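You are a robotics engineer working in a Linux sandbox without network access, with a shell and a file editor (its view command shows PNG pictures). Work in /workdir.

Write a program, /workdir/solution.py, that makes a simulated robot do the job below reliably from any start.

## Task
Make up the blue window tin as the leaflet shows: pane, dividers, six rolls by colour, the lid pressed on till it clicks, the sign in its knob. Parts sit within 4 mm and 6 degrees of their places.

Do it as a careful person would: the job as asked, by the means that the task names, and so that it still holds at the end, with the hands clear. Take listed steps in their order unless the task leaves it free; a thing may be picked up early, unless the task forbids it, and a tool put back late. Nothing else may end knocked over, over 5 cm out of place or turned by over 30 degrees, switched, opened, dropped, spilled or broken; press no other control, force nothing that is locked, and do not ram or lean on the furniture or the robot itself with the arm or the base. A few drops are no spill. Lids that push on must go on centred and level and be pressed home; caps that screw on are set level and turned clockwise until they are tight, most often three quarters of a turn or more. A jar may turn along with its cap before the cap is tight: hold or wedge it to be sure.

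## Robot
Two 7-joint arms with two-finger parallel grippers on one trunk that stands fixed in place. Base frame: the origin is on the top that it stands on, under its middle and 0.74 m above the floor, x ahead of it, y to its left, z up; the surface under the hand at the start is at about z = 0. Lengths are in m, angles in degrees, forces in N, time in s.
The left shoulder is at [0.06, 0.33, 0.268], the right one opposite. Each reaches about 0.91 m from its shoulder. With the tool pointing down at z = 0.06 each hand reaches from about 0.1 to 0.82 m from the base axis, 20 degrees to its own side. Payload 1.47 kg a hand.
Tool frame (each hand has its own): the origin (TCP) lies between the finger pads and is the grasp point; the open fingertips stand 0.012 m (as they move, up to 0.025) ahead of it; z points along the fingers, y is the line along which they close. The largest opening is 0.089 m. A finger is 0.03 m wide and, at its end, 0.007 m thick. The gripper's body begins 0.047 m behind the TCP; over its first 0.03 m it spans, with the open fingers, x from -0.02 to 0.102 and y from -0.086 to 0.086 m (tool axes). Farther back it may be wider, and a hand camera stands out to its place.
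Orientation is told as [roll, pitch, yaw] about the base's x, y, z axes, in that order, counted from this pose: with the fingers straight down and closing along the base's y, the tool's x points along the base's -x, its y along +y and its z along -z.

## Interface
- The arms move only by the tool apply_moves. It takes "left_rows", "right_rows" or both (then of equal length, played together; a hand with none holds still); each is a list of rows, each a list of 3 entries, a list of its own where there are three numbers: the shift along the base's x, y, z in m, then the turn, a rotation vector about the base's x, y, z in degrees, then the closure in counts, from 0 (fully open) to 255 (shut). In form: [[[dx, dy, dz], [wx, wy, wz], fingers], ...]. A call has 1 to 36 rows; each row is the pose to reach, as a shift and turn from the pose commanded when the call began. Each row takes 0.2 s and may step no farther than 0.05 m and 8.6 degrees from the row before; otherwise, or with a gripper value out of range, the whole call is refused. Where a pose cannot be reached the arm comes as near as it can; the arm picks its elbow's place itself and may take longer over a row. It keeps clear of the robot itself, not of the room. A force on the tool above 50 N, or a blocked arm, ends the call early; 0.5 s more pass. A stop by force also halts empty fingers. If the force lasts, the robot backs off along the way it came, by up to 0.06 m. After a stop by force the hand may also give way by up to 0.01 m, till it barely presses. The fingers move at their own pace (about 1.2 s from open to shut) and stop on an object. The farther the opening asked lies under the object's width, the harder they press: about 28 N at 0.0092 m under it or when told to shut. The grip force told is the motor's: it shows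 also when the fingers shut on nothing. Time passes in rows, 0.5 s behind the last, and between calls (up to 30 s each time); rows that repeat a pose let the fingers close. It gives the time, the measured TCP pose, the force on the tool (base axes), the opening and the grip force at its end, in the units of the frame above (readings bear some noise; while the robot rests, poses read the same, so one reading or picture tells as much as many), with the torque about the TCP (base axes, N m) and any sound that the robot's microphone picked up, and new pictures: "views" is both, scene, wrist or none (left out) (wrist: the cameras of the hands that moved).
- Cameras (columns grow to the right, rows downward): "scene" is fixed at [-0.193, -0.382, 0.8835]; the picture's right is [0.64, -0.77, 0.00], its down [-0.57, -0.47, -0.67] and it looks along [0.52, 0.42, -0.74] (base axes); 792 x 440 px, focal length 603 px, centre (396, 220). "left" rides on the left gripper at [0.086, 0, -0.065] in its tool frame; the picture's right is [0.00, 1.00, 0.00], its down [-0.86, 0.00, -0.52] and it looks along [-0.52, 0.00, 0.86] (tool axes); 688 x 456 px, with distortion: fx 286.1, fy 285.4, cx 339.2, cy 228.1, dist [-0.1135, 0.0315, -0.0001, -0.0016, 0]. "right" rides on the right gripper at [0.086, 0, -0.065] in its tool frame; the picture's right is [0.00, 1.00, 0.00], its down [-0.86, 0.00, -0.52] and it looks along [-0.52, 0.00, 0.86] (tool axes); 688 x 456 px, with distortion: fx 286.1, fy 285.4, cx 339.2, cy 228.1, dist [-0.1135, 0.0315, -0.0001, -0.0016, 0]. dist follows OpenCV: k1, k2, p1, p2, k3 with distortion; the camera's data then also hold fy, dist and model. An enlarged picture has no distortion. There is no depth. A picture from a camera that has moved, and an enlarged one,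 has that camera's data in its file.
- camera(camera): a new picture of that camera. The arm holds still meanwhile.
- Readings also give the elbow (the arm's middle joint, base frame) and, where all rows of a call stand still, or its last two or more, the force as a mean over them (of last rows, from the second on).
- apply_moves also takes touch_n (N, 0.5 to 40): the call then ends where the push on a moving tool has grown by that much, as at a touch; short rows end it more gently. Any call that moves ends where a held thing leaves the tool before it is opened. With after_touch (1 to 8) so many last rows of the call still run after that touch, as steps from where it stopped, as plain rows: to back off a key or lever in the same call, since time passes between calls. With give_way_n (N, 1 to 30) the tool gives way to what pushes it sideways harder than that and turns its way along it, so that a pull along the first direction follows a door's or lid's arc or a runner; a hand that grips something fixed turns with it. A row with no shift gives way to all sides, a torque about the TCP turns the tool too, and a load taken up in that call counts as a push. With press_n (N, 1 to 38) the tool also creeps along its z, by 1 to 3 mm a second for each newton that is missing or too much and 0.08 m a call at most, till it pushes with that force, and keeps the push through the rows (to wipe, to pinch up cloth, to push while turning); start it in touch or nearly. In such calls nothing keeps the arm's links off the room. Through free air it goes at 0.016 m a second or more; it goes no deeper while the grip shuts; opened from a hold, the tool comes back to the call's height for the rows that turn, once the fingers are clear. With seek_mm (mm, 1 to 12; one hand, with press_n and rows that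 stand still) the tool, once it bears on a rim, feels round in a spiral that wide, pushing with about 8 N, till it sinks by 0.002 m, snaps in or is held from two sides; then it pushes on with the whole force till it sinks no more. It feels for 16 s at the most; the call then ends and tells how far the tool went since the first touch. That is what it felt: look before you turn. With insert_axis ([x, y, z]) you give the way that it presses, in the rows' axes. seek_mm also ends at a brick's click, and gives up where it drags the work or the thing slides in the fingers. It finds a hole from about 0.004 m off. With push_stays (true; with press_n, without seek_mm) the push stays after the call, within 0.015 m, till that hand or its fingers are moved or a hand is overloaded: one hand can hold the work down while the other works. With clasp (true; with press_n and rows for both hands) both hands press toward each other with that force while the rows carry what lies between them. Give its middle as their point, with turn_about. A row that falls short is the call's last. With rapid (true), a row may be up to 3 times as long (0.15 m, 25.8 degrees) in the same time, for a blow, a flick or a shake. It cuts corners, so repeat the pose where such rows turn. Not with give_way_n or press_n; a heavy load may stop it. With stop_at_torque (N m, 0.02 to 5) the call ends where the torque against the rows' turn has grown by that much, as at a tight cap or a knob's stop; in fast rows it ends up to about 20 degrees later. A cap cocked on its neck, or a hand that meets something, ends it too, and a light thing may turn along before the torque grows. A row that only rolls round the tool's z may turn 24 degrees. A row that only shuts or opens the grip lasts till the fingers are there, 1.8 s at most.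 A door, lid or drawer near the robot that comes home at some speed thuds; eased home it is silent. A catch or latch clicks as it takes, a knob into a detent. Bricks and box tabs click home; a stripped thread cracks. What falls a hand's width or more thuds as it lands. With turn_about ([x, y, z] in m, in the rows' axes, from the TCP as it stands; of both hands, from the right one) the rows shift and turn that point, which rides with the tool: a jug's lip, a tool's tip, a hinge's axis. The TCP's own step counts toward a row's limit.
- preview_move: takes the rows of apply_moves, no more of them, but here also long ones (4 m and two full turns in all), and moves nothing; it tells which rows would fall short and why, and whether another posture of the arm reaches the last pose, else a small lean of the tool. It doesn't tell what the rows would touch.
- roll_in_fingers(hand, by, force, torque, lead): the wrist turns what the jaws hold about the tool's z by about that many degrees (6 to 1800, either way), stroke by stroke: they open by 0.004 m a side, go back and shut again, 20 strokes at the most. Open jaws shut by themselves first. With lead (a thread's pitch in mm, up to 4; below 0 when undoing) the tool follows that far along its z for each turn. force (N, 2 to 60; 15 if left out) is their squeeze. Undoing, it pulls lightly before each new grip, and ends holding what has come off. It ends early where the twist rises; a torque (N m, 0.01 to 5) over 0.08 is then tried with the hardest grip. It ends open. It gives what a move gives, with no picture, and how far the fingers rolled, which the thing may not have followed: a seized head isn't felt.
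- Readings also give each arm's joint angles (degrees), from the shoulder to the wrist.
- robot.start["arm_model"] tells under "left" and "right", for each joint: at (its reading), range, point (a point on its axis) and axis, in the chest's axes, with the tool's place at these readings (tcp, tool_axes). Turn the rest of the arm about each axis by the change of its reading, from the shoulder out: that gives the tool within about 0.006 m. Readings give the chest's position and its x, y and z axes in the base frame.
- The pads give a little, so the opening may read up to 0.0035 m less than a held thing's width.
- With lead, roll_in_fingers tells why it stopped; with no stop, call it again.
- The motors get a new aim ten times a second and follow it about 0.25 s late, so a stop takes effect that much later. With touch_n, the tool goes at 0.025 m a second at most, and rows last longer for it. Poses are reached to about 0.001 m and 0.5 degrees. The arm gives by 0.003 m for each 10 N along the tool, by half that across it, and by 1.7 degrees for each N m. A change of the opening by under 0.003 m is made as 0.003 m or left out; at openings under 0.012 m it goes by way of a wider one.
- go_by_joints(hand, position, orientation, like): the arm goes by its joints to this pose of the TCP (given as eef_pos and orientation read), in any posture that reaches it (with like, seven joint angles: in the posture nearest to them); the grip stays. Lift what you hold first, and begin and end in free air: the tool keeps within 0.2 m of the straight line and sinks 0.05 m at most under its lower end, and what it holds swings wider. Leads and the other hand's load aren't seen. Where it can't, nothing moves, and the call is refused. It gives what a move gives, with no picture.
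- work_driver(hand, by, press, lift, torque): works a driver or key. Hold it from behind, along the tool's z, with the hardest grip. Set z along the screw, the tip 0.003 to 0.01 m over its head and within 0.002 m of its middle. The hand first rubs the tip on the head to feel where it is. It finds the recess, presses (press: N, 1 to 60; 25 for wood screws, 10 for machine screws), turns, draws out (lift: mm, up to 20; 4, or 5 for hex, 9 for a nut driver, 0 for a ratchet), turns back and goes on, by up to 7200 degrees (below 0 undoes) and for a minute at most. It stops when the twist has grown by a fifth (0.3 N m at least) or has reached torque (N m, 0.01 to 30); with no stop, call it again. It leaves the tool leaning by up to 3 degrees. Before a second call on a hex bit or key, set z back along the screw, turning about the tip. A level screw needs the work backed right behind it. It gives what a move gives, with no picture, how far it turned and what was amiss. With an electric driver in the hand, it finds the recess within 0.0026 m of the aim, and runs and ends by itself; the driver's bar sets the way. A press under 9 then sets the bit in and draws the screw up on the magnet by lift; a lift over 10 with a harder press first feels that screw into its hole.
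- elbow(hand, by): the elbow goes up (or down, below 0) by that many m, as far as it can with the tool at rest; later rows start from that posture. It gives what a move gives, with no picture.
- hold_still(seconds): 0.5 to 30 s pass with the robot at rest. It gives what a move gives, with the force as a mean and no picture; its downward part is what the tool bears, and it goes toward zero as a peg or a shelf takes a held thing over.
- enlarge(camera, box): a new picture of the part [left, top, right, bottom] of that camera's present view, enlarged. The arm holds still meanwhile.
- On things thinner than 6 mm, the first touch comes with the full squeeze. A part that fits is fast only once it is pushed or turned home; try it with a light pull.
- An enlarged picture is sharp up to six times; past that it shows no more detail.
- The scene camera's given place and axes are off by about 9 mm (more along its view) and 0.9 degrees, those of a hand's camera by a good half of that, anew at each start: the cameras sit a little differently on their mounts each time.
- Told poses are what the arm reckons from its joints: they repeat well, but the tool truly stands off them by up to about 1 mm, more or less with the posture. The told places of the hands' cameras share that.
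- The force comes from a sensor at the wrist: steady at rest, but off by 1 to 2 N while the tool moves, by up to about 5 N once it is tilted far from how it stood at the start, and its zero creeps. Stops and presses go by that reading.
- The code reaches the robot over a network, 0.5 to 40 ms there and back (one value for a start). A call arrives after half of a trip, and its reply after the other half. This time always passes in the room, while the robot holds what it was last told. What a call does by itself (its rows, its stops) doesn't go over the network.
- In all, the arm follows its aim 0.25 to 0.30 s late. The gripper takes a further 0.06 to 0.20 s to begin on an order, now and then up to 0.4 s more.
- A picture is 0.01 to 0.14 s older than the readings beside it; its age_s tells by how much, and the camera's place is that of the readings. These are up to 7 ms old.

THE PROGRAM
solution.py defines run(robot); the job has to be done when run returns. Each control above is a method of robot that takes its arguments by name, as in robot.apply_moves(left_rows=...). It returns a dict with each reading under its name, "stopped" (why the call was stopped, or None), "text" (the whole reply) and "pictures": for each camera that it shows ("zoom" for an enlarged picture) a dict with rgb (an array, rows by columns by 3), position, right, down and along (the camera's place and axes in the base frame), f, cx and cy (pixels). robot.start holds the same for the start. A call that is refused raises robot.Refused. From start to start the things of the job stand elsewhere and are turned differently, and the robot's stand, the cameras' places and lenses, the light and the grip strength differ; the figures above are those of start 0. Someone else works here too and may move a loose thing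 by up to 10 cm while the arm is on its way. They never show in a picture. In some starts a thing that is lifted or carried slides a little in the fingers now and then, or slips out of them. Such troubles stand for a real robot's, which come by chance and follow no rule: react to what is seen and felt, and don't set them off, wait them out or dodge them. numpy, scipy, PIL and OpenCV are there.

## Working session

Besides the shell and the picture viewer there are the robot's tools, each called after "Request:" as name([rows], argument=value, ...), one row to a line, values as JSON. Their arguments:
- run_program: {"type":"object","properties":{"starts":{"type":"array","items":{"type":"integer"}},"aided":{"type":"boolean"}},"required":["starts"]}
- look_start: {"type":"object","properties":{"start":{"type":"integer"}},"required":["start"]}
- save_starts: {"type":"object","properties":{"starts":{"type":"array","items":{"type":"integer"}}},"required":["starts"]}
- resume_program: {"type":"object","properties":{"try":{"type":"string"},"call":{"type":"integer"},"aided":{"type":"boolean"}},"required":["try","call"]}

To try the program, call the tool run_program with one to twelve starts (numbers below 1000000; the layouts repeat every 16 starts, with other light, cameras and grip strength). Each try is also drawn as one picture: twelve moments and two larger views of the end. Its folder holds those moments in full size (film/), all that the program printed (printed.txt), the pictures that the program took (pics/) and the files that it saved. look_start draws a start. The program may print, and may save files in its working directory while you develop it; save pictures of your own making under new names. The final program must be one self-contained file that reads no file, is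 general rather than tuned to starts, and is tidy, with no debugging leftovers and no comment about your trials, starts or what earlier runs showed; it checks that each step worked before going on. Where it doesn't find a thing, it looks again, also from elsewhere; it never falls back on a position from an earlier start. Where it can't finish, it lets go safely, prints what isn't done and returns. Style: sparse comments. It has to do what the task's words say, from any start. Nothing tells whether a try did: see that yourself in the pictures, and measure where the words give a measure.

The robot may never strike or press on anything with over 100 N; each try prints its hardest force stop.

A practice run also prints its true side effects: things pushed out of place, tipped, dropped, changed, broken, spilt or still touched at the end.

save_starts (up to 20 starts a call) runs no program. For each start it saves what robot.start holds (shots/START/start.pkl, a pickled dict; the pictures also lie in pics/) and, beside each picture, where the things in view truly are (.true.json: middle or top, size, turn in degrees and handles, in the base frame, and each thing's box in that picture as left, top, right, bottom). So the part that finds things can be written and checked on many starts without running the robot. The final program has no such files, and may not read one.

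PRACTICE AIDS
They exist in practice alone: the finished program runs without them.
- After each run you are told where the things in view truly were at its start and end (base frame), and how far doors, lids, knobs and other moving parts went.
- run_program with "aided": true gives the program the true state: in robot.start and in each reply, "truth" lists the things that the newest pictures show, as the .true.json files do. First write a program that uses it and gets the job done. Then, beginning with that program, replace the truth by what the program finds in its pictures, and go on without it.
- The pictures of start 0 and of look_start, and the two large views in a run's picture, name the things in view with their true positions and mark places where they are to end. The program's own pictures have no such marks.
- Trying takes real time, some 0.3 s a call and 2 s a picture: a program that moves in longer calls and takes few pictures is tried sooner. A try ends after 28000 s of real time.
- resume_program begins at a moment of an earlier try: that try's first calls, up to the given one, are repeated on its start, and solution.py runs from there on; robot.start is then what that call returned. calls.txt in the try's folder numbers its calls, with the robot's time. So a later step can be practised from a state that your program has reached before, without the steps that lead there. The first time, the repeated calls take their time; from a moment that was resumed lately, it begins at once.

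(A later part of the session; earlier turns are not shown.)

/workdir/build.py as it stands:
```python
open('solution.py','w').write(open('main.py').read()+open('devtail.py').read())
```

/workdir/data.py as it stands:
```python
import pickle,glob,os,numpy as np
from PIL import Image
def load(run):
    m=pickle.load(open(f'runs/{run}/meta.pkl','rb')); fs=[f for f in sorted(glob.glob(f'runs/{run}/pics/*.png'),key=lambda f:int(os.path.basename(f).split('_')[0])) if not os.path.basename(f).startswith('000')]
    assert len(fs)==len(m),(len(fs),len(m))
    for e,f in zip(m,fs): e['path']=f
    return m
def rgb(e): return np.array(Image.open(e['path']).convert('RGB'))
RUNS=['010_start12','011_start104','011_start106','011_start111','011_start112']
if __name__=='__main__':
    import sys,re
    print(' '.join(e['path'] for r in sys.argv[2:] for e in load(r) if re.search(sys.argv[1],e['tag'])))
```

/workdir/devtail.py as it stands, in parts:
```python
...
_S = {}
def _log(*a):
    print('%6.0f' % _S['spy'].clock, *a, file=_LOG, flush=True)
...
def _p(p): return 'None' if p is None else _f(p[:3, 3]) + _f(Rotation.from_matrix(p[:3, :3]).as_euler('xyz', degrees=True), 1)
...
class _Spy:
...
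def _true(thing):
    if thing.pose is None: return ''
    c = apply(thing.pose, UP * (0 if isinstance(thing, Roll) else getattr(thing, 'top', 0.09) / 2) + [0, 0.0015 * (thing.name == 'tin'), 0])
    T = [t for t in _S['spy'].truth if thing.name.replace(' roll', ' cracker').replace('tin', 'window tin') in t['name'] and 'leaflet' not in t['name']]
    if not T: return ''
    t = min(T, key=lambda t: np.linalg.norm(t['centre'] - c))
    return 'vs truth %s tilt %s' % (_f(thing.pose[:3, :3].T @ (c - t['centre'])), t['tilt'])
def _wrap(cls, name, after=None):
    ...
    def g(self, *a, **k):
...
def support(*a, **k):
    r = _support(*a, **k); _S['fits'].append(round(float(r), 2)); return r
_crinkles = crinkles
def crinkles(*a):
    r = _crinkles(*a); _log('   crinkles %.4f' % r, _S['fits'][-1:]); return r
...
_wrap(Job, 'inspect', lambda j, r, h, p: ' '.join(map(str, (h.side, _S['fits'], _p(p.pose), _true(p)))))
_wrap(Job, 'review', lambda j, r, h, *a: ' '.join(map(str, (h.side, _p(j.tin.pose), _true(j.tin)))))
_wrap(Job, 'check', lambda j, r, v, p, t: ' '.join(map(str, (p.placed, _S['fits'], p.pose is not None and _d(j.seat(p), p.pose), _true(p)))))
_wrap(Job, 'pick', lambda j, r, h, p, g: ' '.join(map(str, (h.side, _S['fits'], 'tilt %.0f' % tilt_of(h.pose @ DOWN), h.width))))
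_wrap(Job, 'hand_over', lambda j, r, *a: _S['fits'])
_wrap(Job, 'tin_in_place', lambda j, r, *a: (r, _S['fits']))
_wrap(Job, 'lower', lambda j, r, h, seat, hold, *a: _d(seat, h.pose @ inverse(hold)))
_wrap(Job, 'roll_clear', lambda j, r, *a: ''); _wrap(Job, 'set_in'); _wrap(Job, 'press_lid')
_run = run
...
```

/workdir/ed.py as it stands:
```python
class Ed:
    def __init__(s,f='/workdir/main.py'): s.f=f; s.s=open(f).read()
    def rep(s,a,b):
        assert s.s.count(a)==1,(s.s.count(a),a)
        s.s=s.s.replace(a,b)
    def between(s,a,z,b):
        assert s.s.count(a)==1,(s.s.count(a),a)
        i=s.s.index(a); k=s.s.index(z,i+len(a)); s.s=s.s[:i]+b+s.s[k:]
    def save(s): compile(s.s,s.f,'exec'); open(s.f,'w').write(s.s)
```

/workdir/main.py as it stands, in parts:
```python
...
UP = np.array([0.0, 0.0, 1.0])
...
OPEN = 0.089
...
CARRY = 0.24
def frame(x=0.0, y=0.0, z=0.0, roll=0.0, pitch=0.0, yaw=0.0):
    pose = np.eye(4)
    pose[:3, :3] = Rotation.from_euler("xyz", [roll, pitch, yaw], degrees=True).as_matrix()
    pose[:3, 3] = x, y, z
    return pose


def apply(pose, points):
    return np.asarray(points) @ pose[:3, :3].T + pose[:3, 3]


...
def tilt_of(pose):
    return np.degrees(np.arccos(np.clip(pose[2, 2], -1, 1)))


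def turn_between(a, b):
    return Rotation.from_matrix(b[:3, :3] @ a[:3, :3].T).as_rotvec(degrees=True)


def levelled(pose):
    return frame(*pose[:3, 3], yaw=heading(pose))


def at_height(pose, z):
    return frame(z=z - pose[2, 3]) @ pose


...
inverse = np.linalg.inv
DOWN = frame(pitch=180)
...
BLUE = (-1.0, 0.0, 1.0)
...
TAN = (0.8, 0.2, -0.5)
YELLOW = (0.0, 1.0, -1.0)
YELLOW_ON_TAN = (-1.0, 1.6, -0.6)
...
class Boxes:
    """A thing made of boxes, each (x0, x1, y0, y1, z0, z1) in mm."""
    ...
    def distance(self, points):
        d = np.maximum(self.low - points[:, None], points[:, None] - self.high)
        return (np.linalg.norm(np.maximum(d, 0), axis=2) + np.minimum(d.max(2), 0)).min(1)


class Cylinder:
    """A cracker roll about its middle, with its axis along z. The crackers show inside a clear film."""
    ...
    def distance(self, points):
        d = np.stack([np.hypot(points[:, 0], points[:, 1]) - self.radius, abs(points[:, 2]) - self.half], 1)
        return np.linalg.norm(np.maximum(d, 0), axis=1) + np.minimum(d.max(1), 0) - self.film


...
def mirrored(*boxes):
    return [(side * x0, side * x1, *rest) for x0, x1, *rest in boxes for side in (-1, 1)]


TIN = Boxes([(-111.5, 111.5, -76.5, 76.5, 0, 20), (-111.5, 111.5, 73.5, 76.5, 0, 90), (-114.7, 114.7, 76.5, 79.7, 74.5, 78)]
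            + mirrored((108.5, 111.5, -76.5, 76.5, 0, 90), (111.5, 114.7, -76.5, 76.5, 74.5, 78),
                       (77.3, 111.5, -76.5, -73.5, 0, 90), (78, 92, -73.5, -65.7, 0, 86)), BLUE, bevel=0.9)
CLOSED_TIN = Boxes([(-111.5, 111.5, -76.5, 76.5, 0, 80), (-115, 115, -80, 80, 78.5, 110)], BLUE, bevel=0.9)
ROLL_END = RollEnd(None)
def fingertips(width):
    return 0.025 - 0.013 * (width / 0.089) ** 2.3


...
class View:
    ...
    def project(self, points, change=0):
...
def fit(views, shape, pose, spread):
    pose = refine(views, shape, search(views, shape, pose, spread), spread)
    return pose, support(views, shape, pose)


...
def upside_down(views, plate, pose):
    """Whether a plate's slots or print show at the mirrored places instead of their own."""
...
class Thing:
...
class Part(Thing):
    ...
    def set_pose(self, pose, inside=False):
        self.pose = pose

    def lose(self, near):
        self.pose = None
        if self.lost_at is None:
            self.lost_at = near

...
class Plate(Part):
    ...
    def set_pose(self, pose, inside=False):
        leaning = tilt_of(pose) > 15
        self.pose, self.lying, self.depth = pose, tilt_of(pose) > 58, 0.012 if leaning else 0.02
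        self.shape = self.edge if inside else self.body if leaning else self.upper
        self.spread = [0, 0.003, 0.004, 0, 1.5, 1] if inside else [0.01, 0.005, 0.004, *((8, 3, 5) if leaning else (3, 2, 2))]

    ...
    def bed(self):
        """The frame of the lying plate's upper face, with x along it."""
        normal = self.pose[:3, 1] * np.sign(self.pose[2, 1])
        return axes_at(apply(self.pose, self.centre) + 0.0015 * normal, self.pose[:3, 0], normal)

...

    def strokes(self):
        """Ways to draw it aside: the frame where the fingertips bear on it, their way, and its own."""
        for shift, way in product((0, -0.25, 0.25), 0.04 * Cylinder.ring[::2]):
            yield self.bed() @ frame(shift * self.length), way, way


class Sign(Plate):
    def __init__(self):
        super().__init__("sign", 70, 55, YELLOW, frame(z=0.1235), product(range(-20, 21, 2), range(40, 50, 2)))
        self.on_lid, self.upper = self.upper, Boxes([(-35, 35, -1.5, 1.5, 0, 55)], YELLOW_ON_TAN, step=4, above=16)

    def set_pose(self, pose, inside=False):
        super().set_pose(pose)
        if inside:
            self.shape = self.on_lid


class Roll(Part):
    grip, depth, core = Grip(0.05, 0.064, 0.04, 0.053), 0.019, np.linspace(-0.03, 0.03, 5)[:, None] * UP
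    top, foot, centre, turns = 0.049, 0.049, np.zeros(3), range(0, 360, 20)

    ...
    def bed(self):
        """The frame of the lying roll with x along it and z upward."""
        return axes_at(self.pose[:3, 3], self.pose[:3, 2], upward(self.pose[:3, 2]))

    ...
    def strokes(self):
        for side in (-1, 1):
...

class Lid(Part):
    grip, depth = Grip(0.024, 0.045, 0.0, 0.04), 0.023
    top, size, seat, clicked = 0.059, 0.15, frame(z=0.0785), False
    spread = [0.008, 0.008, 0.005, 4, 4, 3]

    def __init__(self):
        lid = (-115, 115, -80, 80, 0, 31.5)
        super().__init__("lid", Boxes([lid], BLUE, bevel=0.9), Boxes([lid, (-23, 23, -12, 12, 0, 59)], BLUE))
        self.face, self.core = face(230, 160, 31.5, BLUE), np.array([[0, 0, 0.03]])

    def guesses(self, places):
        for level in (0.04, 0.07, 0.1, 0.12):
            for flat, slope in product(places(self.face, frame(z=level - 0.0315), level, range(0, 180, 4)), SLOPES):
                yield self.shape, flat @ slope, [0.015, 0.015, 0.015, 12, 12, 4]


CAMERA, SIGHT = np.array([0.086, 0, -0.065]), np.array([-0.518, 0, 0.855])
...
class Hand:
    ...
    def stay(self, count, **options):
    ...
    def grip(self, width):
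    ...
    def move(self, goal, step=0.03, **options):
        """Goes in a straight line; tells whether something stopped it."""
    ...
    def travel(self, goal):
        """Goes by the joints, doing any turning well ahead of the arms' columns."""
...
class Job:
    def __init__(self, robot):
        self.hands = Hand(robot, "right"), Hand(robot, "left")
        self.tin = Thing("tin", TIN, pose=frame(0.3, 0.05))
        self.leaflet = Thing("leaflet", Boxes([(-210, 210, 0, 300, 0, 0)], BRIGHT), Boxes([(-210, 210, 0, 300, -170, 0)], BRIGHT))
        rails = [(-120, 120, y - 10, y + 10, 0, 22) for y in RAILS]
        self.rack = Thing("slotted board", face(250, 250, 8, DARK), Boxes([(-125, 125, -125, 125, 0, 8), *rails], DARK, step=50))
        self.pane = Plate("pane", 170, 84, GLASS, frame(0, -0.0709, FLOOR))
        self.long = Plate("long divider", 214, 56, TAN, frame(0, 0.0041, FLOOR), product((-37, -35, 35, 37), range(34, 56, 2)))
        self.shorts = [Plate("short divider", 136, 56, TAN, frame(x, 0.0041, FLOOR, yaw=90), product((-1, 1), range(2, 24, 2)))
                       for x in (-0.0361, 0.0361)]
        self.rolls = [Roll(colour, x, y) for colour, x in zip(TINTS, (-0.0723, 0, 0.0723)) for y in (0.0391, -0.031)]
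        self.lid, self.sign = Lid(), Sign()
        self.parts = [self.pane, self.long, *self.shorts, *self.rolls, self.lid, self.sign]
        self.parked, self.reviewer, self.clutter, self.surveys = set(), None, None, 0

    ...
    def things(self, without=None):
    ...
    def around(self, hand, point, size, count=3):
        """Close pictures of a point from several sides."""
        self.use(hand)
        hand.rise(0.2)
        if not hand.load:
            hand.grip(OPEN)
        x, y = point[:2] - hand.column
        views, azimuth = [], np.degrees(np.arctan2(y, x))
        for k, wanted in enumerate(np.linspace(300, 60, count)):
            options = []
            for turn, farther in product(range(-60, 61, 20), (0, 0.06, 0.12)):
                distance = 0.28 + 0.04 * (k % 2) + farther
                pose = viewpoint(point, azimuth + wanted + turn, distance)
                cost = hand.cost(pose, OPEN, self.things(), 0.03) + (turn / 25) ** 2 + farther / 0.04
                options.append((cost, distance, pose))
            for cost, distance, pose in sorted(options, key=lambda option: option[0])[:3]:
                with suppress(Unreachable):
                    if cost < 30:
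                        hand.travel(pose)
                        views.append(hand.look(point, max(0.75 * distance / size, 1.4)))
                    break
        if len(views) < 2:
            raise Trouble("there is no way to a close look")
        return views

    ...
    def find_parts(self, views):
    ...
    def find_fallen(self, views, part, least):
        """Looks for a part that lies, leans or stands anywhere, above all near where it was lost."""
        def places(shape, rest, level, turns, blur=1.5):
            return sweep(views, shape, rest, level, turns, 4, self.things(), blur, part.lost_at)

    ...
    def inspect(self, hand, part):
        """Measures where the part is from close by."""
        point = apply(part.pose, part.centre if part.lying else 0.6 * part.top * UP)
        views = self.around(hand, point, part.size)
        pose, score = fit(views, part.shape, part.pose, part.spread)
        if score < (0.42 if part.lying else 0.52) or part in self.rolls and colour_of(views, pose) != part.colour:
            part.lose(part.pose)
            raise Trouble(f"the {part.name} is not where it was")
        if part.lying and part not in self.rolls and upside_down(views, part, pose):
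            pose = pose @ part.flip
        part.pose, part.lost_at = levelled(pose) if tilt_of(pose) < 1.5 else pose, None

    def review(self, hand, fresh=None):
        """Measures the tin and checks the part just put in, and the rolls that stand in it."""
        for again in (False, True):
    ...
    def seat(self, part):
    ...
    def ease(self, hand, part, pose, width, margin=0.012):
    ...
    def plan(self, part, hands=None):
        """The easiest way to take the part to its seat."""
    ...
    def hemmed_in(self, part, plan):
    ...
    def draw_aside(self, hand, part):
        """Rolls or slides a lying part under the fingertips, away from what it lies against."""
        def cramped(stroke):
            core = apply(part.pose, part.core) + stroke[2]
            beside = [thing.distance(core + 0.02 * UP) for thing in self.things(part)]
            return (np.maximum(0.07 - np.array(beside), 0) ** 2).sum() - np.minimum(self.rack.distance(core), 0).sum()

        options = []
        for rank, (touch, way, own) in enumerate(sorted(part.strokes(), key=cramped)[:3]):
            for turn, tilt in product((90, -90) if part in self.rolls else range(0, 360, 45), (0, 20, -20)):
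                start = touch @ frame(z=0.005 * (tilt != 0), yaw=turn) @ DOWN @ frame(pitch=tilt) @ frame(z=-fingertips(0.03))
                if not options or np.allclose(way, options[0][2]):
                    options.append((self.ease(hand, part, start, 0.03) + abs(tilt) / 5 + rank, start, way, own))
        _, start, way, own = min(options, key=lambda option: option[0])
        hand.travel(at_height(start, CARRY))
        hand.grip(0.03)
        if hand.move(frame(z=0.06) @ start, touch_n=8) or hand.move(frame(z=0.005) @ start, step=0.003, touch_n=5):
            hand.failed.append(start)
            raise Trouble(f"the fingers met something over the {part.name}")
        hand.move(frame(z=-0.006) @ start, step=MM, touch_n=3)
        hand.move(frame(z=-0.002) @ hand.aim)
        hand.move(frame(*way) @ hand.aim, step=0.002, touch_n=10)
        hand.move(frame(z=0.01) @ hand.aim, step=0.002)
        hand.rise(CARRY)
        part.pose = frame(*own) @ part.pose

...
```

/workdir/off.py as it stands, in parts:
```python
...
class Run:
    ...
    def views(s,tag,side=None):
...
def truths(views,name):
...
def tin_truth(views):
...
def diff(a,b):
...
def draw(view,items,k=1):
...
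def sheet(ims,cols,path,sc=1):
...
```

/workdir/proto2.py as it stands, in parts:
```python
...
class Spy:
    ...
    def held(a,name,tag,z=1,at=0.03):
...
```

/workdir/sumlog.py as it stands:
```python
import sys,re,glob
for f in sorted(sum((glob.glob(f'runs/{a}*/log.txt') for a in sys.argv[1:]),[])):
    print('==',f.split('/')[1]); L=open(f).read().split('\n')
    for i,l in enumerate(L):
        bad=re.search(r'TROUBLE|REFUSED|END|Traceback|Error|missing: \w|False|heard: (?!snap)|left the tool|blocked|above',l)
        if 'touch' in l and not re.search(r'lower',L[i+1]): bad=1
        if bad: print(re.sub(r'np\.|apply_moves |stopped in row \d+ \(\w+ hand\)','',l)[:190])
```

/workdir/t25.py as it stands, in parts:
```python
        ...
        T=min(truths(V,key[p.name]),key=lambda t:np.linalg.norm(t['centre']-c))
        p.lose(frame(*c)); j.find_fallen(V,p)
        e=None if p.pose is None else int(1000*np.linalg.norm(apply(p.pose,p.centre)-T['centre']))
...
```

```bash
cd /workdir && python3 - <<'E'
from ed import Ed
e=Ed()
e.between("\nTIN = Boxes(","CLOSED_TIN =",'''
WALLS = [(-111.5, 111.5, 73.5, 76.5, 0, 90), (-114.7, 114.7, 76.5, 79.7, 74.5, 78),
         *mirrored((108.5, 111.5, -76.5, 76.5, 0, 90), (111.5, 114.7, -76.5, 76.5, 74.5, 78),
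                   (77.3, 111.5, -76.5, -73.5, 0, 90), (78, 92, -73.5, -65.7, 0, 86))]
TIN = Boxes([(-111.5, 111.5, -76.5, 76.5, 0, 20), *WALLS], BLUE, bevel=0.9)
''')
e.rep('Thing("tin", TIN, pose=frame(0.3, 0.05))','Thing("tin", TIN, Boxes([(-111.5, 111.5, -76.5, 76.5, 0, 3), *WALLS], BLUE, step=50), frame(0.3, 0.05))')
e.rep("turns, 4, self.things(), blur, part.lost_at)","turns, 4, set(self.things()) & {self.leaflet}, blur, part.lost_at)")
e.between('''    def strokes(self):
        """Ways to draw''',"\n\nclass Sign",'''    def ways(self):
        """Shifts by which it can be drawn aside."""
        return 0.04 * Cylinder.ring
''')
e.between('''    def strokes(self):''',"\n\nclass Lid",'''    def ways(self):
        return np.outer((-0.016, 0.016), self.bed()[:3, 1])
''')
e.between("        def cramped(stroke):","        hand.travel(at_height(start, CARRY))",'''        def cramped(way):
            core = apply(part.pose, part.core) + way
            beside = [thing.distance(core + 0.02 * UP) for thing in self.things(part)]
            return (np.maximum(0.07 - np.array(beside), 0) ** 2).sum() - np.minimum(self.rack.distance(core), 0).sum()

        way, rolling, options = min(part.ways(), key=cramped), part in self.rolls, []
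        for shift, turn, tilt in product((0, -0.015, 0.015), range(90, 450, 180 if rolling else 45), (0, 20, -20)):
            tips = frame(*-way / 8) @ part.bed() @ frame(shift, z=0.025 * rolling + 0.003 * (tilt != 0), yaw=turn)
            start = tips @ DOWN @ frame(pitch=tilt) @ frame(z=-fingertips(0.03))
            options.append((self.ease(hand, part, start, 0.03) + abs(tilt) / 4 + 100 * abs(shift), start))
        start = min(options, key=lambda option: option[0])[1]
''')
e.rep("hand.move(frame(*way) @ hand.aim, step=0.002, touch_n=10)","hand.move(frame(*way * (2 if rolling else 1)) @ hand.aim, step=0.002, touch_n=10)")
e.rep("part.pose = frame(*own) @ part.pose","part.pose = frame(*way) @ part.pose")
e.rep('''        if part.lying and part not in self.rolls and upside_down(views, part, pose):
            pose = pose @ part.flip
        part.pose, part.lost_at = levelled(pose) if tilt_of(pose) < 1.5 else pose, None
''','''        part.pose, part.lost_at = levelled(pose) if tilt_of(pose) < 1.5 else pose, None
        if isinstance(part, Plate) and tilt_of(pose) > 30:
            part.set_pose(pose @ part.flip if upside_down(views, part, pose) else pose)
''')
e.save()
e=Ed('devtail.py')
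e.rep("_wrap(Job, 'pick', lambda j, r, h, p, g: ' '.join(map(str, (h.side, _S['fits'], 'tilt %.0f' % tilt_of(h.pose @ DOWN), h.width))))",
 "_wrap(Job, 'pick', lambda j, r, p, g: ' '.join(map(str, (g.hand.side, _S['fits'], 'cost %.0f tilt %.0f' % (g.cost, tilt_of(g.grasp @ DOWN)), g.hand.width, _p(g.hold) if p.lying else ''))))\n_wrap(Job, 'find_fallen', lambda j, r, v, p, l: ' '.join(map(str, (_S['fits'][-6:], _p(p.pose), _true(p))))); _wrap(Job, 'find_again')")
e.rep("'roll_clear'","'draw_aside'")
e.rep("_wrap(Job, 'hand_over', lambda j, r, *a: _S['fits'])","_wrap(Job, 'hand_over', lambda j, r, *a: (_S['fits'], _p(r[1])))")
e.rep("(h.side, _p(j.tin.pose), _true(j.tin)))))\n_wrap(Job, 'check'","(h.side, _S.get('tin'), _p(j.tin.pose), _true(j.tin)))))\n_wrap(Job, 'check'")
e.rep("_S['fits'].append(round(float(r), 2)); return r","_S['fits'].append(round(float(r), 2))\n    if a[1] in (TIN, CLOSED_TIN): _S['tin'] = _S['fits'][-1]\n    return r")
e.save()
E
sed -i 's/j.find_fallen(V,p)/j.find_fallen(V,p,.56)/' t25.py
cat > t26.py <<'E'
from off import *
import itertools,sys
class Rob: start=pickle.load(open('shots/10/start.pkl','rb'))
R=Run('020_start218'); m=R.m
def V(a,b): R.m=[e for e in m if a<e['n']<=b]; return R.views('')
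j=Job(Rob); ov=V(836,863); j.tin.pose=tin_truth(ov)
for p in j.parts[:-1]: p.set_pose(j.seat(p),True); p.placed=True
j.tin.shape=CLOSED_TIN; j.find_parts(ov)
for a,b in ((872,885),(910,922),(836,863)):
    p,s=fit(V(a,b),CLOSED_TIN,j.tin.pose,[.006,.006,0,0,0,3]); print(s,diff(j.tin.pose,p))
t0=time.time(); j.sign.lose(frame(.33,.363)); v=V(863,872); j.find_fallen(v,j.sign,.56); print(apply(j.sign.pose,j.sign.centre)*1000,support(v,j.sign.body,j.sign.pose),time.time()-t0)
t0=time.time(); pl=j.plan(j.sign); print(pl.cost,pl.hand.side,pl.grip,diff(np.eye(4),pl.hold),tilt_of(pl.grasp@DOWN),j.hemmed_in(j.sign,pl),time.time()-t0)
E
python3 t26.py; (python3 t25.py 0 > o0.txt &  python3 t25.py 1 > o1.txt; wait); cat o0.txt o1.txt
```

```text
0.8462574 [ 0.4  -0.12  0.    0.    0.   -0.82]
0.88523066 [ 0.4  -0.38  0.    0.    0.   -0.76]
0.8400113 [ 1.65 -0.85  0.    0.    0.   -0.84]
[343.83 328.    15.38] 0.65500236 5.674822807312012
5.771695783388758 left Grip(width=0.055, opening=0.064, squeeze=0.046, release=0.064) [20.  19.2 27.5 90.  -0.   0. ] 15.602782903148146 False 0.7203574180603027
300 pane(t90 d3)=1/0.93 long(t87 d3)=1/0.95 short(t70 d3)=0/0.81
302 pane(t90 d4)=0/0.87 long(t90 d3)=1/0.83 short(t1 d0)=1/0.49 short(t69 d3)=0/0.77 sign(t99 d4)=2/0.80
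304 pane(t50 d3)=0/0.95 sign(t72 d2)=4/0.65
306 pane(t87 d4)=0/0.95 sign(t116 d3)=1/0.89
301 pane(t90 d5)=0/0.87 long(t90 d3)=0/0.97 sign(t115 d3)=1/0.82
303 pane(t90 d6)=0/0.87 long(t70 d3)=101/0.51 sign(t0 d0)=0/0.72
305 pane(t75 d2)=0/0.79 long(t0 d0)=0/0.76 short(t70 d3)=100/0.52 sign(t57 d2)=1/0.79
307 pane(t90 d5)=0/0.87 sign(t72 d3)=3/0.69
```

```bash
cd /workdir && python3 - <<'E'
from ed import Ed
e=Ed()
e.rep('''        return gaps.min() > -0.006 and all(thing.distance(core).max() > 0.006 for thing in self.things(without=self.tin))
''','''        shared = [np.mean(thing.distance(core) < 0.004) for thing in self.things() if isinstance(thing, Plate)]
        return gaps.min() > -0.006 and max(shared, default=0) < 0.35
''')
e.save()
E
cat > t27.py <<'E'
from off import *
import itertools,sys
class Rob: start=pickle.load(open('shots/10/start.pkl','rb'))
ims=[]
for r in ('019_start304','019_start307','020_start218'):
    R=Run(r); m=R.m; j=Job(Rob)
    R.m=[e for e in m if 863<e['n']<=872] if '218' in r else [list(g) for t,g in itertools.groupby(m,key=lambda e:e['tag']) if 'fallen:4' in t][-1]
    V=R.views(''); T=truths(V,'sign')[0]; j.tin.pose=frame(1,1); p=j.sign; p.lose(frame(*T['centre'])); j.find_fallen(V,p,.5)
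    print(T)
    for k in range(3):
        print((apply(p.pose,p.centre)-T['centre'])*1000,tilt_of(p.pose),support(V,p.body,p.pose))
        p.pose,_=fit(V,p.shape,p.pose,p.spread)
    for v in V:
        im=draw(v,[(p.body,p.pose)],3); u=(v.project(np.array([T['centre']]))[0]*3).astype(int); ims.append(im[max(u[1]-170,0):u[1]+170,u[0]-170:u[0]+170])
sheet(ims,5,'v/a.png',0.9)
E
python3 t27.py
```

```text
{'name': 'yellow sign', 'centre': [0.316, 0.45, 0.031], 'size': [0.07, 0.003, 0.055], 'yaw': -92.0, 'tilt': 72, 'foot_top_z': [0.021, 0.041]}
[-2.73  1.94  3.25] 63.09252333936999 0.65405446
[-2.73  1.94  3.25] 63.090465005320354 0.6539888
[-2.73  1.94  3.25] 63.09326523239072 0.653922
{'name': 'yellow sign', 'centre': [0.258, 0.275, 0.031], 'size': [0.07, 0.003, 0.055], 'yaw': -84.0, 'tilt': 72, 'foot_top_z': [0.021, 0.04]}
[-0.88  1.47  2.82] 74.76054536316914 0.68940765
[-0.88  1.47  2.82] 74.78149497655106 0.68762714
[-0.88  1.47  2.82] 74.7766706488107 0.6875912
{'name': 'yellow sign', 'centre': [0.343, 0.326, 0.014], 'size': [0.07, 0.003, 0.055], 'yaw': -160.0, 'tilt': 94, 'foot_top_z': [0.0, 0.027]}
[0.83 2.   1.38] 90.91225960760576 0.65500236
[0.84 2.   1.37] 90.91329616826492 0.6502646
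[0.83 2.   1.37] 90.91290113740108 0.65027463
```

View /workdir/v/a.png

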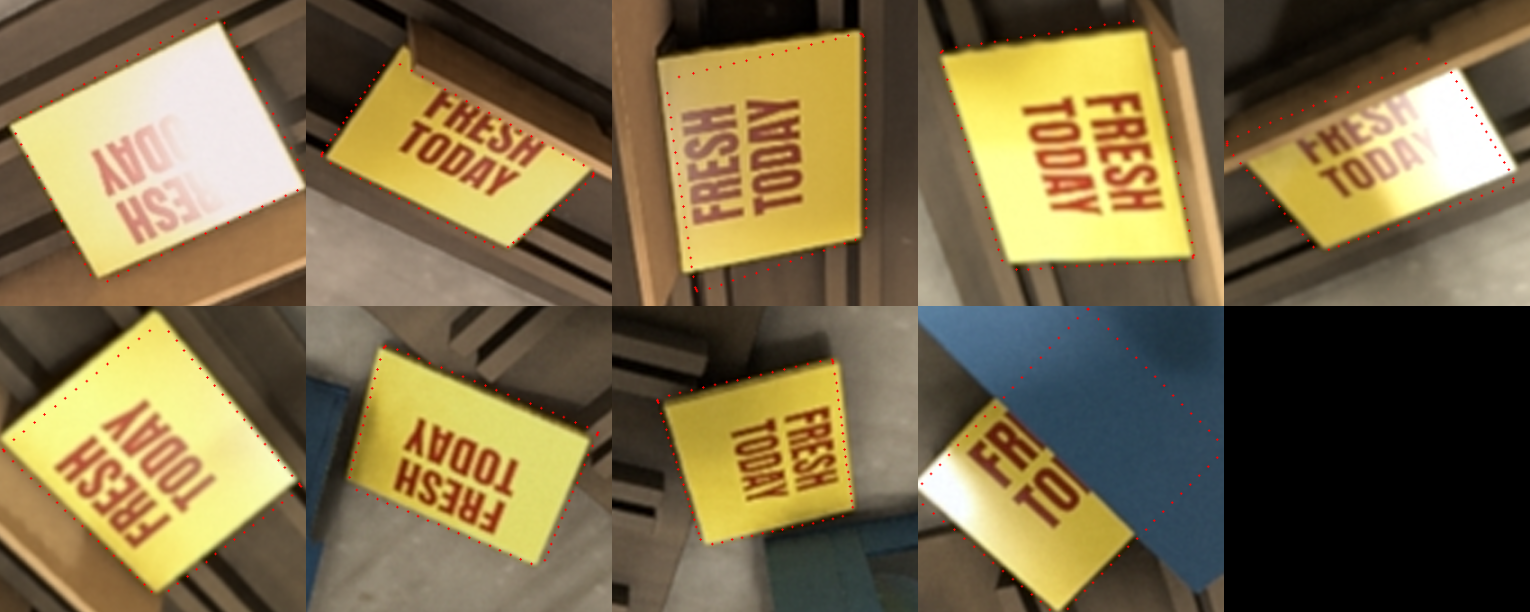

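```bash
cd /workdir && python3 - <<'E'
from ed import Ed
e=Ed()
e.rep("YELLOW = (0.0, 1.0, -1.0)","YELLOW = (0.3, 1.0, -0.7)")
e.rep('''            self.shape = self.on_lid
''','''            self.shape = self.on_lid

    def guesses(self, places):
        for (shape, pose, spread), turn in product(super().guesses(places), (0, 90)):
            yield shape, pose @ frame(*self.centre, pitch=turn) @ frame(*-self.centre), spread
''')
e.rep('''                cost = hand.cost(pose, OPEN, self.things(), 0.03) + (turn / 25) ** 2 + farther / 0.04
''','''                hidden = CLOSED_TIN.distance(apply(inverse(self.tin.pose), np.linspace(point, apply(pose, CAMERA), 20))) < 0.02
                cost = hand.cost(pose, OPEN, self.things(), 0.03) + (turn / 25) ** 2 + farther / 0.04 + 1.5 * hidden.sum() * outside
''')
e.rep('''        views, azimuth = [], np.degrees(np.arctan2(y, x))
        for k, wanted''','''        views, azimuth = [], np.degrees(np.arctan2(y, x))
        outside = CLOSED_TIN.distance(apply(inverse(self.tin.pose), [point * [1, 1, 0]]))[0] > 0
        for k, wanted''')
e.save()
E
python3 t27.py | grep -v name | awk 'NR%3==1'; (python3 t25.py 0 > o0.txt &  python3 t25.py 1 > o1.txt; wait); cat o0.txt o1.txt
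cat > droptail.py <<'E'

_MODES = MODES_HERE
_travel, _work = Hand.travel, Job.work
def _dropping(self, goal):
    rnd = _S['rnd']
    if self.load in _S['drop'] and any('set_in' in t for t in _S['spy'].tag):
        part = self.load; _S['drop'].remove(part)
        f = rnd.uniform(0.25, 1) ** 2
        mid = np.eye(4); mid[:3, :3] = Rotation.from_rotvec(f * turn_between(self.aim, goal), degrees=True).as_matrix() @ self.aim[:3, :3]
        mid[:3, 3] = self.aim[:3, 3] + f * (goal - self.aim)[:3, 3]
        with suppress(Unreachable): _travel(self, mid)
        shut = self.closure; self.load = None; self.grip(self.held.width + 0.012); self.stay(6); self.closure = shut; self.stay(4)
        _log('DROP', part.name, '%.2f' % f, _p(self.pose))
        self.load = part; self.stay(1)
    _travel(self, goal)
Hand.travel = _dropping
def _some(self):
    rnd = _S['rnd'] = np.random.default_rng(int(abs(self.hands[0].robot.start['pictures']['left']['rgb'].sum())))
    mode = rnd.choice(_MODES); _log('MODE', mode)
    pick = lambda parts, n: [parts[k] for k in rnd.permutation(len(parts))[:n]]
    if mode == 'plates': todo = self.parts[:4]; drop = pick(todo, 2); todo = todo[:max(map(todo.index, drop)) + 1]
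    if mode == 'top': todo = self.parts[-2:]; drop = list(todo)
    if mode == 'sign': todo = self.parts[-2:]; drop = todo[1:]
    if mode == 'rolls': drop = sorted(pick(self.rolls, 2), key=self.parts.index); todo = self.parts[1:4] + drop
    _S['drop'] = drop
    def nxt(j):
        part = next((p for p in todo if not p.placed), None)
        return None if part is None or part.tries > 4 else part
    Job.next_part = nxt
    _work(self)
    _log('RESULT', [(p.name, p.tries, bool(p.placed)) for p in todo])
Job.work = _some
E
cat > dropbuild.sh <<'E'
cat main.py devtail.py droptail.py | sed "s/MODES_HERE/$1/" > solution.py
E
sed -i "s/TROUBLE|REFUSED|END|/TROUBLE|REFUSED|END|DROP|RESULT|find_fallen|draw_aside|/" sumlog.py
sh dropbuild.sh "['plates','top']"; python3 -c "import solution"
```

```text
[-0.19  0.15  0.35] 71.31953768710657 0.91417557
[-1.02 -0.77  0.47] 71.91132728782536 0.83135766
[0.36 0.73 0.14] 93.73859030885573 0.8443873
300 pane(t90 d3)=1/0.93 long(t87 d3)=1/0.95 short(t70 d3)=0/0.81
302 pane(t90 d4)=0/0.87 long(t90 d3)=1/0.83 short(t1 d0)=1/0.49 short(t69 d3)=0/0.77 sign(t99 d4)=0/1.00
304 pane(t50 d3)=0/0.95 sign(t72 d2)=None
306 pane(t87 d4)=0/0.95 sign(t116 d3)=0/0.97
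301 pane(t90 d5)=0/0.87 long(t90 d3)=0/0.97 sign(t115 d3)=0/0.99
303 pane(t90 d6)=0/0.87 long(t70 d3)=0/0.78 sign(t0 d0)=0/0.79
305 pane(t75 d2)=0/0.79 long(t0 d0)=0/0.76 short(t70 d3)=0/0.82 sign(t57 d2)=0/0.89
307 pane(t90 d5)=0/0.87 sign(t72 d3)=None
```

```bash
cd /workdir && python3 - <<'E'
from ed import Ed
e=Ed()
e.rep("[0], (0, self.top))))","[0], (0, self.top / 2, self.top))))")
e.save()
E
(python3 t25.py 0 > o0.txt &  python3 t25.py 1 > o1.txt; wait); cat o0.txt o1.txt | grep -o "=[0-9None]*" | tr '\n' ' '; sh dropbuild.sh "['plates','top']"
```

```text
=1 =1 =0 =0 =1 =1 =0 =0 =0 =0 =0 =0 =0 =0 =0 =0 =0 =0 =0 =0 =0 =0 =0 =1 
```

Request:
run_program(starts=[320,321,322,323,324,325,326], aided=true)

```text
start 320: the program ran to its end; ended at 881 s after 494 calls; force stops 0; side effects: none; picture: runs/021_start320/film.png
truly, at the start (base frame, m): blue window tin middle [0.314, 0.148, 0.045], turned 152.0 degrees; window pane middle [0.493, 0.438, 0.05], turned -92.0 degrees; long divider middle [0.443, 0.44, 0.036], turned -92.0 degrees; short divider middle [0.342, 0.415, 0.036], turned -92.0 degrees; short divider middle [0.394, 0.473, 0.036], turned -92.0 degrees; yellow sign middle [0.293, 0.447, 0.036], turned -92.0 degrees; white cracker roll middle [0.386, -0.199, 0.057], turned 97.0 degrees; white cracker roll middle [0.458, -0.265, 0.057], turned 120.0 degrees; pink cracker roll middle [0.356, -0.355, 0.025], turned 174.0 degrees; pink cracker roll middle [0.471, -0.074, 0.057], turned -126.0 degrees; green cracker roll middle [0.379, -0.058, 0.057], turned 79.0 degrees; green cracker roll middle [0.462, -0.158, 0.057], turned -86.0 degrees; blue tin lid middle [0.209, -0.136, 0.038], turned 88.0 degrees; slotted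 board middle [0.393, 0.443, 0.011], turned -92.0 degrees; cracker tin leaflet middle [0.628, 0.136, 0.133], turned -96.0 degrees; roll board middle [0.329, -0.145, 0.004], turned -96.0 degrees
truly, at the end (base frame, m): blue window tin middle [0.313, 0.148, 0.045], turned 152.0 degrees; window pane middle [0.347, 0.213, 0.046], turned 151.0 degrees; long divider middle [0.312, 0.147, 0.032], turned 152.0 degrees; short divider middle [0.311, 0.443, 0.029], turned -93.0 degrees; short divider middle [0.343, 0.13, 0.032], turned 62.0 degrees; yellow sign middle [0.289, 0.448, 0.036], turned -93.0 degrees; white cracker roll middle [0.386, -0.199, 0.057], turned 97.0 degrees; white cracker roll middle [0.458, -0.265, 0.057], turned 120.0 degrees; pink cracker roll middle [0.356, -0.355, 0.025], turned 174.0 degrees; pink cracker roll middle [0.471, -0.074, 0.057], turned -126.0 degrees; green cracker roll middle [0.379, -0.058, 0.057], turned 79.0 degrees; green cracker roll middle [0.462, -0.158, 0.057], turned -86.0 degrees; blue tin lid middle [0.209, -0.136, 0.038], turned 88.0 degrees; roll board middle [0.329, -0.145, 0.004], turned -96.0 degrees; slotted board middle [0.391, 0.443, 0.011], turned -93.0 degrees
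Trying again: the short divider is not in the fingers.
Trying again: the short divider is not in the fingers.
Trying again: the short divider is not in the fingers.
Trying again: the short divider seems to have been moved.
Trying again: the short divider is not in the fingers.
Not done: short divider, white roll, white roll, pink roll, pink roll, green roll, green roll, lid, sign

start 321: the program ran to its end; ended at 491 s after 305 calls; force stops 0; side effects: none; picture: runs/021_start321/film.png
truly, at the start (base frame, m): blue window tin middle [0.264, 0.015, 0.045], turned 14.0 degrees; window pane middle [0.479, 0.307, 0.05], turned -84.0 degrees; long divider middle [0.429, 0.302, 0.036], turned -84.0 degrees; short divider middle [0.333, 0.261, 0.036], turned -84.0 degrees; short divider middle [0.376, 0.326, 0.036], turned -84.0 degrees; yellow sign middle [0.28, 0.286, 0.036], turned -84.0 degrees; white cracker roll middle [0.422, -0.288, 0.057], turned -80.0 degrees; white cracker roll middle [0.528, -0.405, 0.057], turned -15.0 degrees; pink cracker roll middle [0.441, -0.407, 0.057], turned 144.0 degrees; pink cracker roll middle [0.504, -0.203, 0.057], turned -120.0 degrees; green cracker roll middle [0.422, -0.203, 0.057], turned -120.0 degrees; green cracker roll middle [0.504, -0.288, 0.057], turned -80.0 degrees; blue tin lid middle [0.29, -0.288, 0.038], turned -90.0 degrees; roll board middle [0.37, -0.288, 0.004], turned -90.0 degrees; cracker tin leaflet middle [0.637, 0.026, 0.133], turned -89.0 degrees; slotted board middle [0.38, 0.296, 0.011], turned -84.0 degrees
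truly, at the end (base frame, m): blue window tin middle [0.264, 0.015, 0.045], turned 14.0 degrees; window pane middle [0.261, 0.007, 0.006], turned -2.0 degrees; long divider middle [0.429, 0.302, 0.036], turned -84.0 degrees; short divider middle [0.333, 0.261, 0.036], turned -84.0 degrees; short divider middle [0.376, 0.326, 0.036], turned -84.0 degrees; yellow sign middle [0.28, 0.286, 0.036], turned -84.0 degrees; white cracker roll middle [0.422, -0.288, 0.057], turned -80.0 degrees; white cracker roll middle [0.528, -0.405, 0.057], turned -15.0 degrees; pink cracker roll middle [0.441, -0.407, 0.057], turned 144.0 degrees; pink cracker roll middle [0.504, -0.203, 0.057], turned -120.0 degrees; green cracker roll middle [0.422, -0.203, 0.057], turned -120.0 degrees; green cracker roll middle [0.504, -0.288, 0.057], turned -80.0 degrees; blue tin lid middle [0.29, -0.288, 0.038], turned -90.0 degrees; roll board middle [0.37, -0.288, 0.004], turned -90.0 degrees; slotted board middle [0.38, 0.296, 0.011], turned -84.0 degrees
Trying again: the pane is not in the fingers.
Trying again: the pane is not where it was.
Trying again: the pane is not where it was.
Trying again: the pane seems to have been moved.
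Not done: pane, long divider, short divider, short divider, white roll, white roll, pink roll, pink roll, green roll, green roll, lid, sign

start 322: the program ran to its end; ended at 610 s after 382 calls; force stops 0; side effects: none; picture: runs/021_start322/film.png
truly, at the start (base frame, m): blue window tin middle [0.214, 0.095, 0.045], turned 8.0 degrees; window pane middle [0.422, 0.351, 0.05], turned -93.0 degrees; long divider middle [0.372, 0.353, 0.036], turned -93.0 degrees; short divider middle [0.271, 0.328, 0.036], turned -93.0 degrees; short divider middle [0.323, 0.386, 0.036], turned -93.0 degrees; yellow sign middle [0.222, 0.36, 0.036], turned -93.0 degrees; white cracker roll middle [0.398, -0.251, 0.057], turned -78.0 degrees; white cracker roll middle [0.484, -0.333, 0.057], turned -38.0 degrees; pink cracker roll middle [0.402, -0.336, 0.057], turned -38.0 degrees; pink cracker roll middle [0.477, -0.163, 0.057], turned -118.0 degrees; green cracker roll middle [0.395, -0.166, 0.057], turned -118.0 degrees; green cracker roll middle [0.48, -0.248, 0.057], turned -78.0 degrees; blue tin lid middle [0.238, -0.22, 0.037], turned 90.0 degrees; cracker tin leaflet middle [0.61, 0.082, 0.133], turned -86.0 degrees; roll board middle [0.346, -0.253, 0.004], turned -88.0 degrees; slotted board middle [0.322, 0.356, 0.011], turned -93.0 degrees
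truly, at the end (base frame, m): blue window tin middle [0.215, 0.096, 0.045], turned 8.0 degrees; window pane middle [0.421, 0.351, 0.05], turned -93.0 degrees; long divider middle [0.371, 0.353, 0.036], turned -93.0 degrees; short divider middle [0.27, 0.328, 0.036], turned -93.0 degrees; short divider middle [0.323, 0.386, 0.036], turned -93.0 degrees; yellow sign middle [0.217, 0.095, 0.151], turned -172.0 degrees; white cracker roll middle [0.398, -0.251, 0.057], turned -78.0 degrees; white cracker roll middle [0.484, -0.333, 0.057], turned -38.0 degrees; pink cracker roll middle [0.402, -0.336, 0.057], turned -38.0 degrees; pink cracker roll middle [0.477, -0.163, 0.057], turned -118.0 degrees; green cracker roll middle [0.395, -0.166, 0.057], turned -118.0 degrees; green cracker roll middle [0.48, -0.248, 0.057], turned -78.0 degrees; blue tin lid middle [0.215, 0.094, 0.108], turned 8.0 degrees; roll board middle [0.346, -0.253, 0.004], turned -88.0 degrees; slotted board middle [0.321, 0.356, 0.011], turned -93.0 degrees
Trying again: the lid is not in the fingers.
Trying again: the sign is not in the fingers.
solution.py:1373: UserWarning: Gimbal lock detected. Setting third angle to zero since it is not possible to uniquely determine all angles.
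  if after: _log(label, '#%d' % spy.n, after(self, r, *a))
Not done: pane, long divider, short divider, short divider, white roll, white roll, pink roll, pink roll, green roll, green roll

start 323: the program ran to its end; ended at 683 s after 399 calls; force stops 0; side effects: none; picture: runs/021_start323/film.png
truly, at the start (base frame, m): blue window tin middle [0.225, 0.0, 0.045], turned -155.0 degrees; window pane middle [0.433, 0.293, 0.05], turned -85.0 degrees; long divider middle [0.384, 0.288, 0.036], turned -85.0 degrees; short divider middle [0.287, 0.249, 0.036], turned -85.0 degrees; short divider middle [0.331, 0.313, 0.036], turned -85.0 degrees; yellow sign middle [0.234, 0.274, 0.036], turned -85.0 degrees; white cracker roll middle [0.41, -0.309, 0.057], turned -65.0 degrees; white cracker roll middle [0.512, -0.37, 0.057], turned -25.0 degrees; pink cracker roll middle [0.432, -0.391, 0.057], turned -25.0 degrees; pink cracker roll middle [0.496, -0.099, 0.049], turned 6.0 degrees; green cracker roll middle [0.388, -0.227, 0.057], turned -105.0 degrees; green cracker roll middle [0.489, -0.287, 0.057], turned -65.0 degrees; blue tin lid middle [0.283, -0.343, 0.038], turned -75.0 degrees; roll board middle [0.36, -0.322, 0.004], turned -75.0 degrees; cracker tin leaflet middle [0.612, 0.076, 0.133], turned -83.0 degrees; slotted board middle [0.334, 0.283, 0.011], turned -85.0 degrees
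truly, at the end (base frame, m): blue window tin middle [0.225, -0.001, 0.045], turned -155.0 degrees; window pane middle [0.194, 0.064, 0.046], turned 25.0 degrees; long divider middle [0.226, -0.004, 0.032], turned -155.0 degrees; short divider middle [0.2, 0.164, 0.016], turned -140.0 degrees; short divider middle [0.259, 0.012, 0.032], turned -65.0 degrees; yellow sign middle [0.233, 0.274, 0.036], turned -85.0 degrees; white cracker roll middle [0.41, -0.309, 0.057], turned -65.0 degrees; white cracker roll middle [0.512, -0.37, 0.057], turned -25.0 degrees; pink cracker roll middle [0.432, -0.391, 0.057], turned -25.0 degrees; pink cracker roll middle [0.496, -0.099, 0.049], turned 6.0 degrees; green cracker roll middle [0.388, -0.227, 0.057], turned -105.0 degrees; green cracker roll middle [0.489, -0.287, 0.057], turned -65.0 degrees; blue tin lid middle [0.283, -0.343, 0.038], turned -75.0 degrees; roll board middle [0.36, -0.322, 0.004], turned -75.0 degrees; slotted board middle [0.332, 0.283, 0.011], turned -85.0 degrees
Trying again: the long divider is not in the fingers.
Trying again: the short divider is not in the fingers.
Not done: short divider, white roll, white roll, pink roll, pink roll, green roll, green roll, lid, sign

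start 324: the program ran to its end; ended at 1001 s after 576 calls; force stops 0; side effects: none; picture: runs/021_start324/film.png
truly, at the start (base frame, m): blue window tin middle [0.212, -0.036, 0.045], turned -12.0 degrees; window pane middle [0.399, 0.305, 0.05], turned -88.0 degrees; long divider middle [0.349, 0.303, 0.036], turned -88.0 degrees; short divider middle [0.251, 0.269, 0.036], turned -88.0 degrees; short divider middle [0.298, 0.331, 0.036], turned -88.0 degrees; yellow sign middle [0.199, 0.296, 0.036], turned -88.0 degrees; white cracker roll middle [0.402, -0.305, 0.057], turned -71.0 degrees; white cracker roll middle [0.53, -0.477, 0.025], turned 10.0 degrees; pink cracker roll middle [0.415, -0.389, 0.057], turned -31.0 degrees; pink cracker roll middle [0.47, -0.209, 0.057], turned -111.0 degrees; green cracker roll middle [0.389, -0.221, 0.057], turned -111.0 degrees; green cracker roll middle [0.495, -0.293, 0.057], turned -44.0 degrees; blue tin lid middle [0.271, -0.325, 0.038], turned -81.0 degrees; roll board middle [0.35, -0.313, 0.004], turned -81.0 degrees; cracker tin leaflet middle [0.585, 0.019, 0.133], turned -84.0 degrees
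truly, at the end (base frame, m): blue window tin middle [0.212, -0.034, 0.045], turned -12.0 degrees; window pane middle [0.196, -0.105, 0.046], turned -12.0 degrees; long divider middle [0.278, 0.094, 0.002], turned -27.0 degrees; short divider middle [0.177, -0.029, 0.035], turned 78.0 degrees; short divider middle [0.185, 0.008, 0.006], turned -7.0 degrees; yellow sign middle [0.2, 0.297, 0.036], turned -88.0 degrees; white cracker roll middle [0.402, -0.305, 0.057], turned -71.0 degrees; white cracker roll middle [0.53, -0.477, 0.025], turned 10.0 degrees; pink cracker roll middle [0.415, -0.389, 0.057], turned -31.0 degrees; pink cracker roll middle [0.47, -0.209, 0.057], turned -111.0 degrees; green cracker roll middle [0.389, -0.221, 0.057], turned -111.0 degrees; green cracker roll middle [0.495, -0.293, 0.057], turned -44.0 degrees; blue tin lid middle [0.271, -0.325, 0.038], turned -81.0 degrees; slotted board middle [0.3, 0.301, 0.011], turned -88.0 degrees; roll board middle [0.35, -0.313, 0.004], turned -81.0 degrees
Trying again: the long divider is not in the fingers.
Trying again: the short divider is not in the fingers.
Trying again: the short divider is not in the fingers.
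Not done: short divider, white roll, white roll, pink roll, pink roll, green roll, green roll, lid, sign

start 325: the program ran to its end; ended at 548 s after 345 calls; force stops 0; side effects: none; picture: runs/021_start325/film.png
truly, at the start (base frame, m): blue window tin middle [0.234, 0.071, 0.045], turned 102.0 degrees; window pane middle [0.451, 0.394, 0.05], turned -86.0 degrees; long divider middle [0.401, 0.391, 0.036], turned -86.0 degrees; short divider middle [0.303, 0.354, 0.036], turned -86.0 degrees; short divider middle [0.349, 0.418, 0.036], turned -86.0 degrees; yellow sign middle [0.251, 0.381, 0.036], turned -86.0 degrees; white cracker roll middle [0.45, -0.246, 0.057], turned -79.0 degrees; white cracker roll middle [0.554, -0.322, 0.057], turned 82.0 degrees; pink cracker roll middle [0.452, -0.331, 0.057], turned -39.0 degrees; pink cracker roll middle [0.498, -0.03, 0.049], turned -10.0 degrees; green cracker roll middle [0.448, -0.161, 0.057], turned -119.0 degrees; green cracker roll middle [0.532, -0.244, 0.057], turned -79.0 degrees; blue tin lid middle [0.318, -0.249, 0.038], turned -89.0 degrees; cracker tin leaflet middle [0.632, 0.119, 0.133], turned -87.0 degrees; roll board middle [0.398, -0.247, 0.004], turned -89.0 degrees; slotted board middle [0.351, 0.388, 0.011], turned -86.0 degrees
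truly, at the end (base frame, m): blue window tin middle [0.234, 0.071, 0.045], turned 101.0 degrees; window pane middle [0.353, 0.169, 0.042], turned 151.0 degrees; long divider middle [0.401, 0.391, 0.036], turned -86.0 degrees; short divider middle [0.303, 0.354, 0.036], turned -86.0 degrees; short divider middle [0.349, 0.418, 0.036], turned -86.0 degrees; yellow sign middle [0.251, 0.381, 0.036], turned -86.0 degrees; white cracker roll middle [0.45, -0.246, 0.057], turned -79.0 degrees; white cracker roll middle [0.554, -0.322, 0.057], turned 82.0 degrees; pink cracker roll middle [0.452, -0.331, 0.057], turned -39.0 degrees; pink cracker roll middle [0.498, -0.03, 0.049], turned -10.0 degrees; green cracker roll middle [0.448, -0.161, 0.057], turned -119.0 degrees; green cracker roll middle [0.532, -0.244, 0.057], turned -79.0 degrees; blue tin lid middle [0.318, -0.249, 0.038], turned -89.0 degrees; slotted board middle [0.351, 0.388, 0.011], turned -86.0 degrees; roll board middle [0.398, -0.247, 0.004], turned -89.0 degrees
Trying again: the pane is not in the fingers.
Trying again: the pane is not where it was.
Trying again: the pane seems to have been moved.
Trying again: the tin is not to be found.
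Not done: pane, long divider, short divider, short divider, white roll, white roll, pink roll, pink roll, green roll, green roll, lid, sign

start 326: the program ran to its end; ended at 42 s after 31 calls; force stops 0; side effects: none; picture: runs/021_start326/film.png
truly, at the start (base frame, m): blue window tin middle [0.221, 0.012, 0.045], turned -73.0 degrees; window pane middle [0.402, 0.314, 0.05], turned -81.0 degrees; long divider middle [0.353, 0.306, 0.036], turned -81.0 degrees; short divider middle [0.259, 0.26, 0.036], turned -81.0 degrees; short divider middle [0.299, 0.327, 0.036], turned -81.0 degrees; yellow sign middle [0.205, 0.282, 0.036], turned -81.0 degrees; white cracker roll middle [0.384, -0.284, 0.057], turned -73.0 degrees; white cracker roll middle [0.475, -0.358, 0.057], turned -33.0 degrees; pink cracker roll middle [0.394, -0.368, 0.057], turned -33.0 degrees; pink cracker roll middle [0.455, -0.19, 0.057], turned -113.0 degrees; green cracker roll middle [0.374, -0.199, 0.057], turned -113.0 degrees; green cracker roll middle [0.465, -0.274, 0.057], turned -73.0 degrees; blue tin lid middle [0.248, -0.308, 0.038], turned 94.0 degrees; cracker tin leaflet middle [0.579, 0.051, 0.133], turned -85.0 degrees; roll board middle [0.332, -0.29, 0.004], turned -83.0 degrees; slotted board middle [0.304, 0.298, 0.011], turned -81.0 degrees
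truly, at the end (base frame, m): blue window tin middle [0.221, 0.012, 0.045], turned -73.0 degrees; window pane middle [0.402, 0.314, 0.05], turned -81.0 degrees; long divider middle [0.353, 0.306, 0.036], turned -81.0 degrees; short divider middle [0.259, 0.26, 0.036], turned -81.0 degrees; short divider middle [0.299, 0.327, 0.036], turned -81.0 degrees; yellow sign middle [0.205, 0.282, 0.036], turned -81.0 degrees; white cracker roll middle [0.384, -0.284, 0.057], turned -73.0 degrees; white cracker roll middle [0.475, -0.358, 0.057], turned -33.0 degrees; pink cracker roll middle [0.394, -0.368, 0.057], turned -33.0 degrees; pink cracker roll middle [0.455, -0.19, 0.057], turned -113.0 degrees; green cracker roll middle [0.374, -0.199, 0.057], turned -113.0 degrees; green cracker roll middle [0.465, -0.274, 0.057], turned -73.0 degrees; blue tin lid middle [0.248, -0.308, 0.038], turned 94.0 degrees; roll board middle [0.332, -0.29, 0.004], turned -83.0 degrees; slotted board middle [0.304, 0.298, 0.011], turned -81.0 degrees
there is no way to a close look
Not done: pane, long divider, short divider, short divider, white roll, white roll, pink roll, pink roll, green roll, green roll, lid, sign
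```

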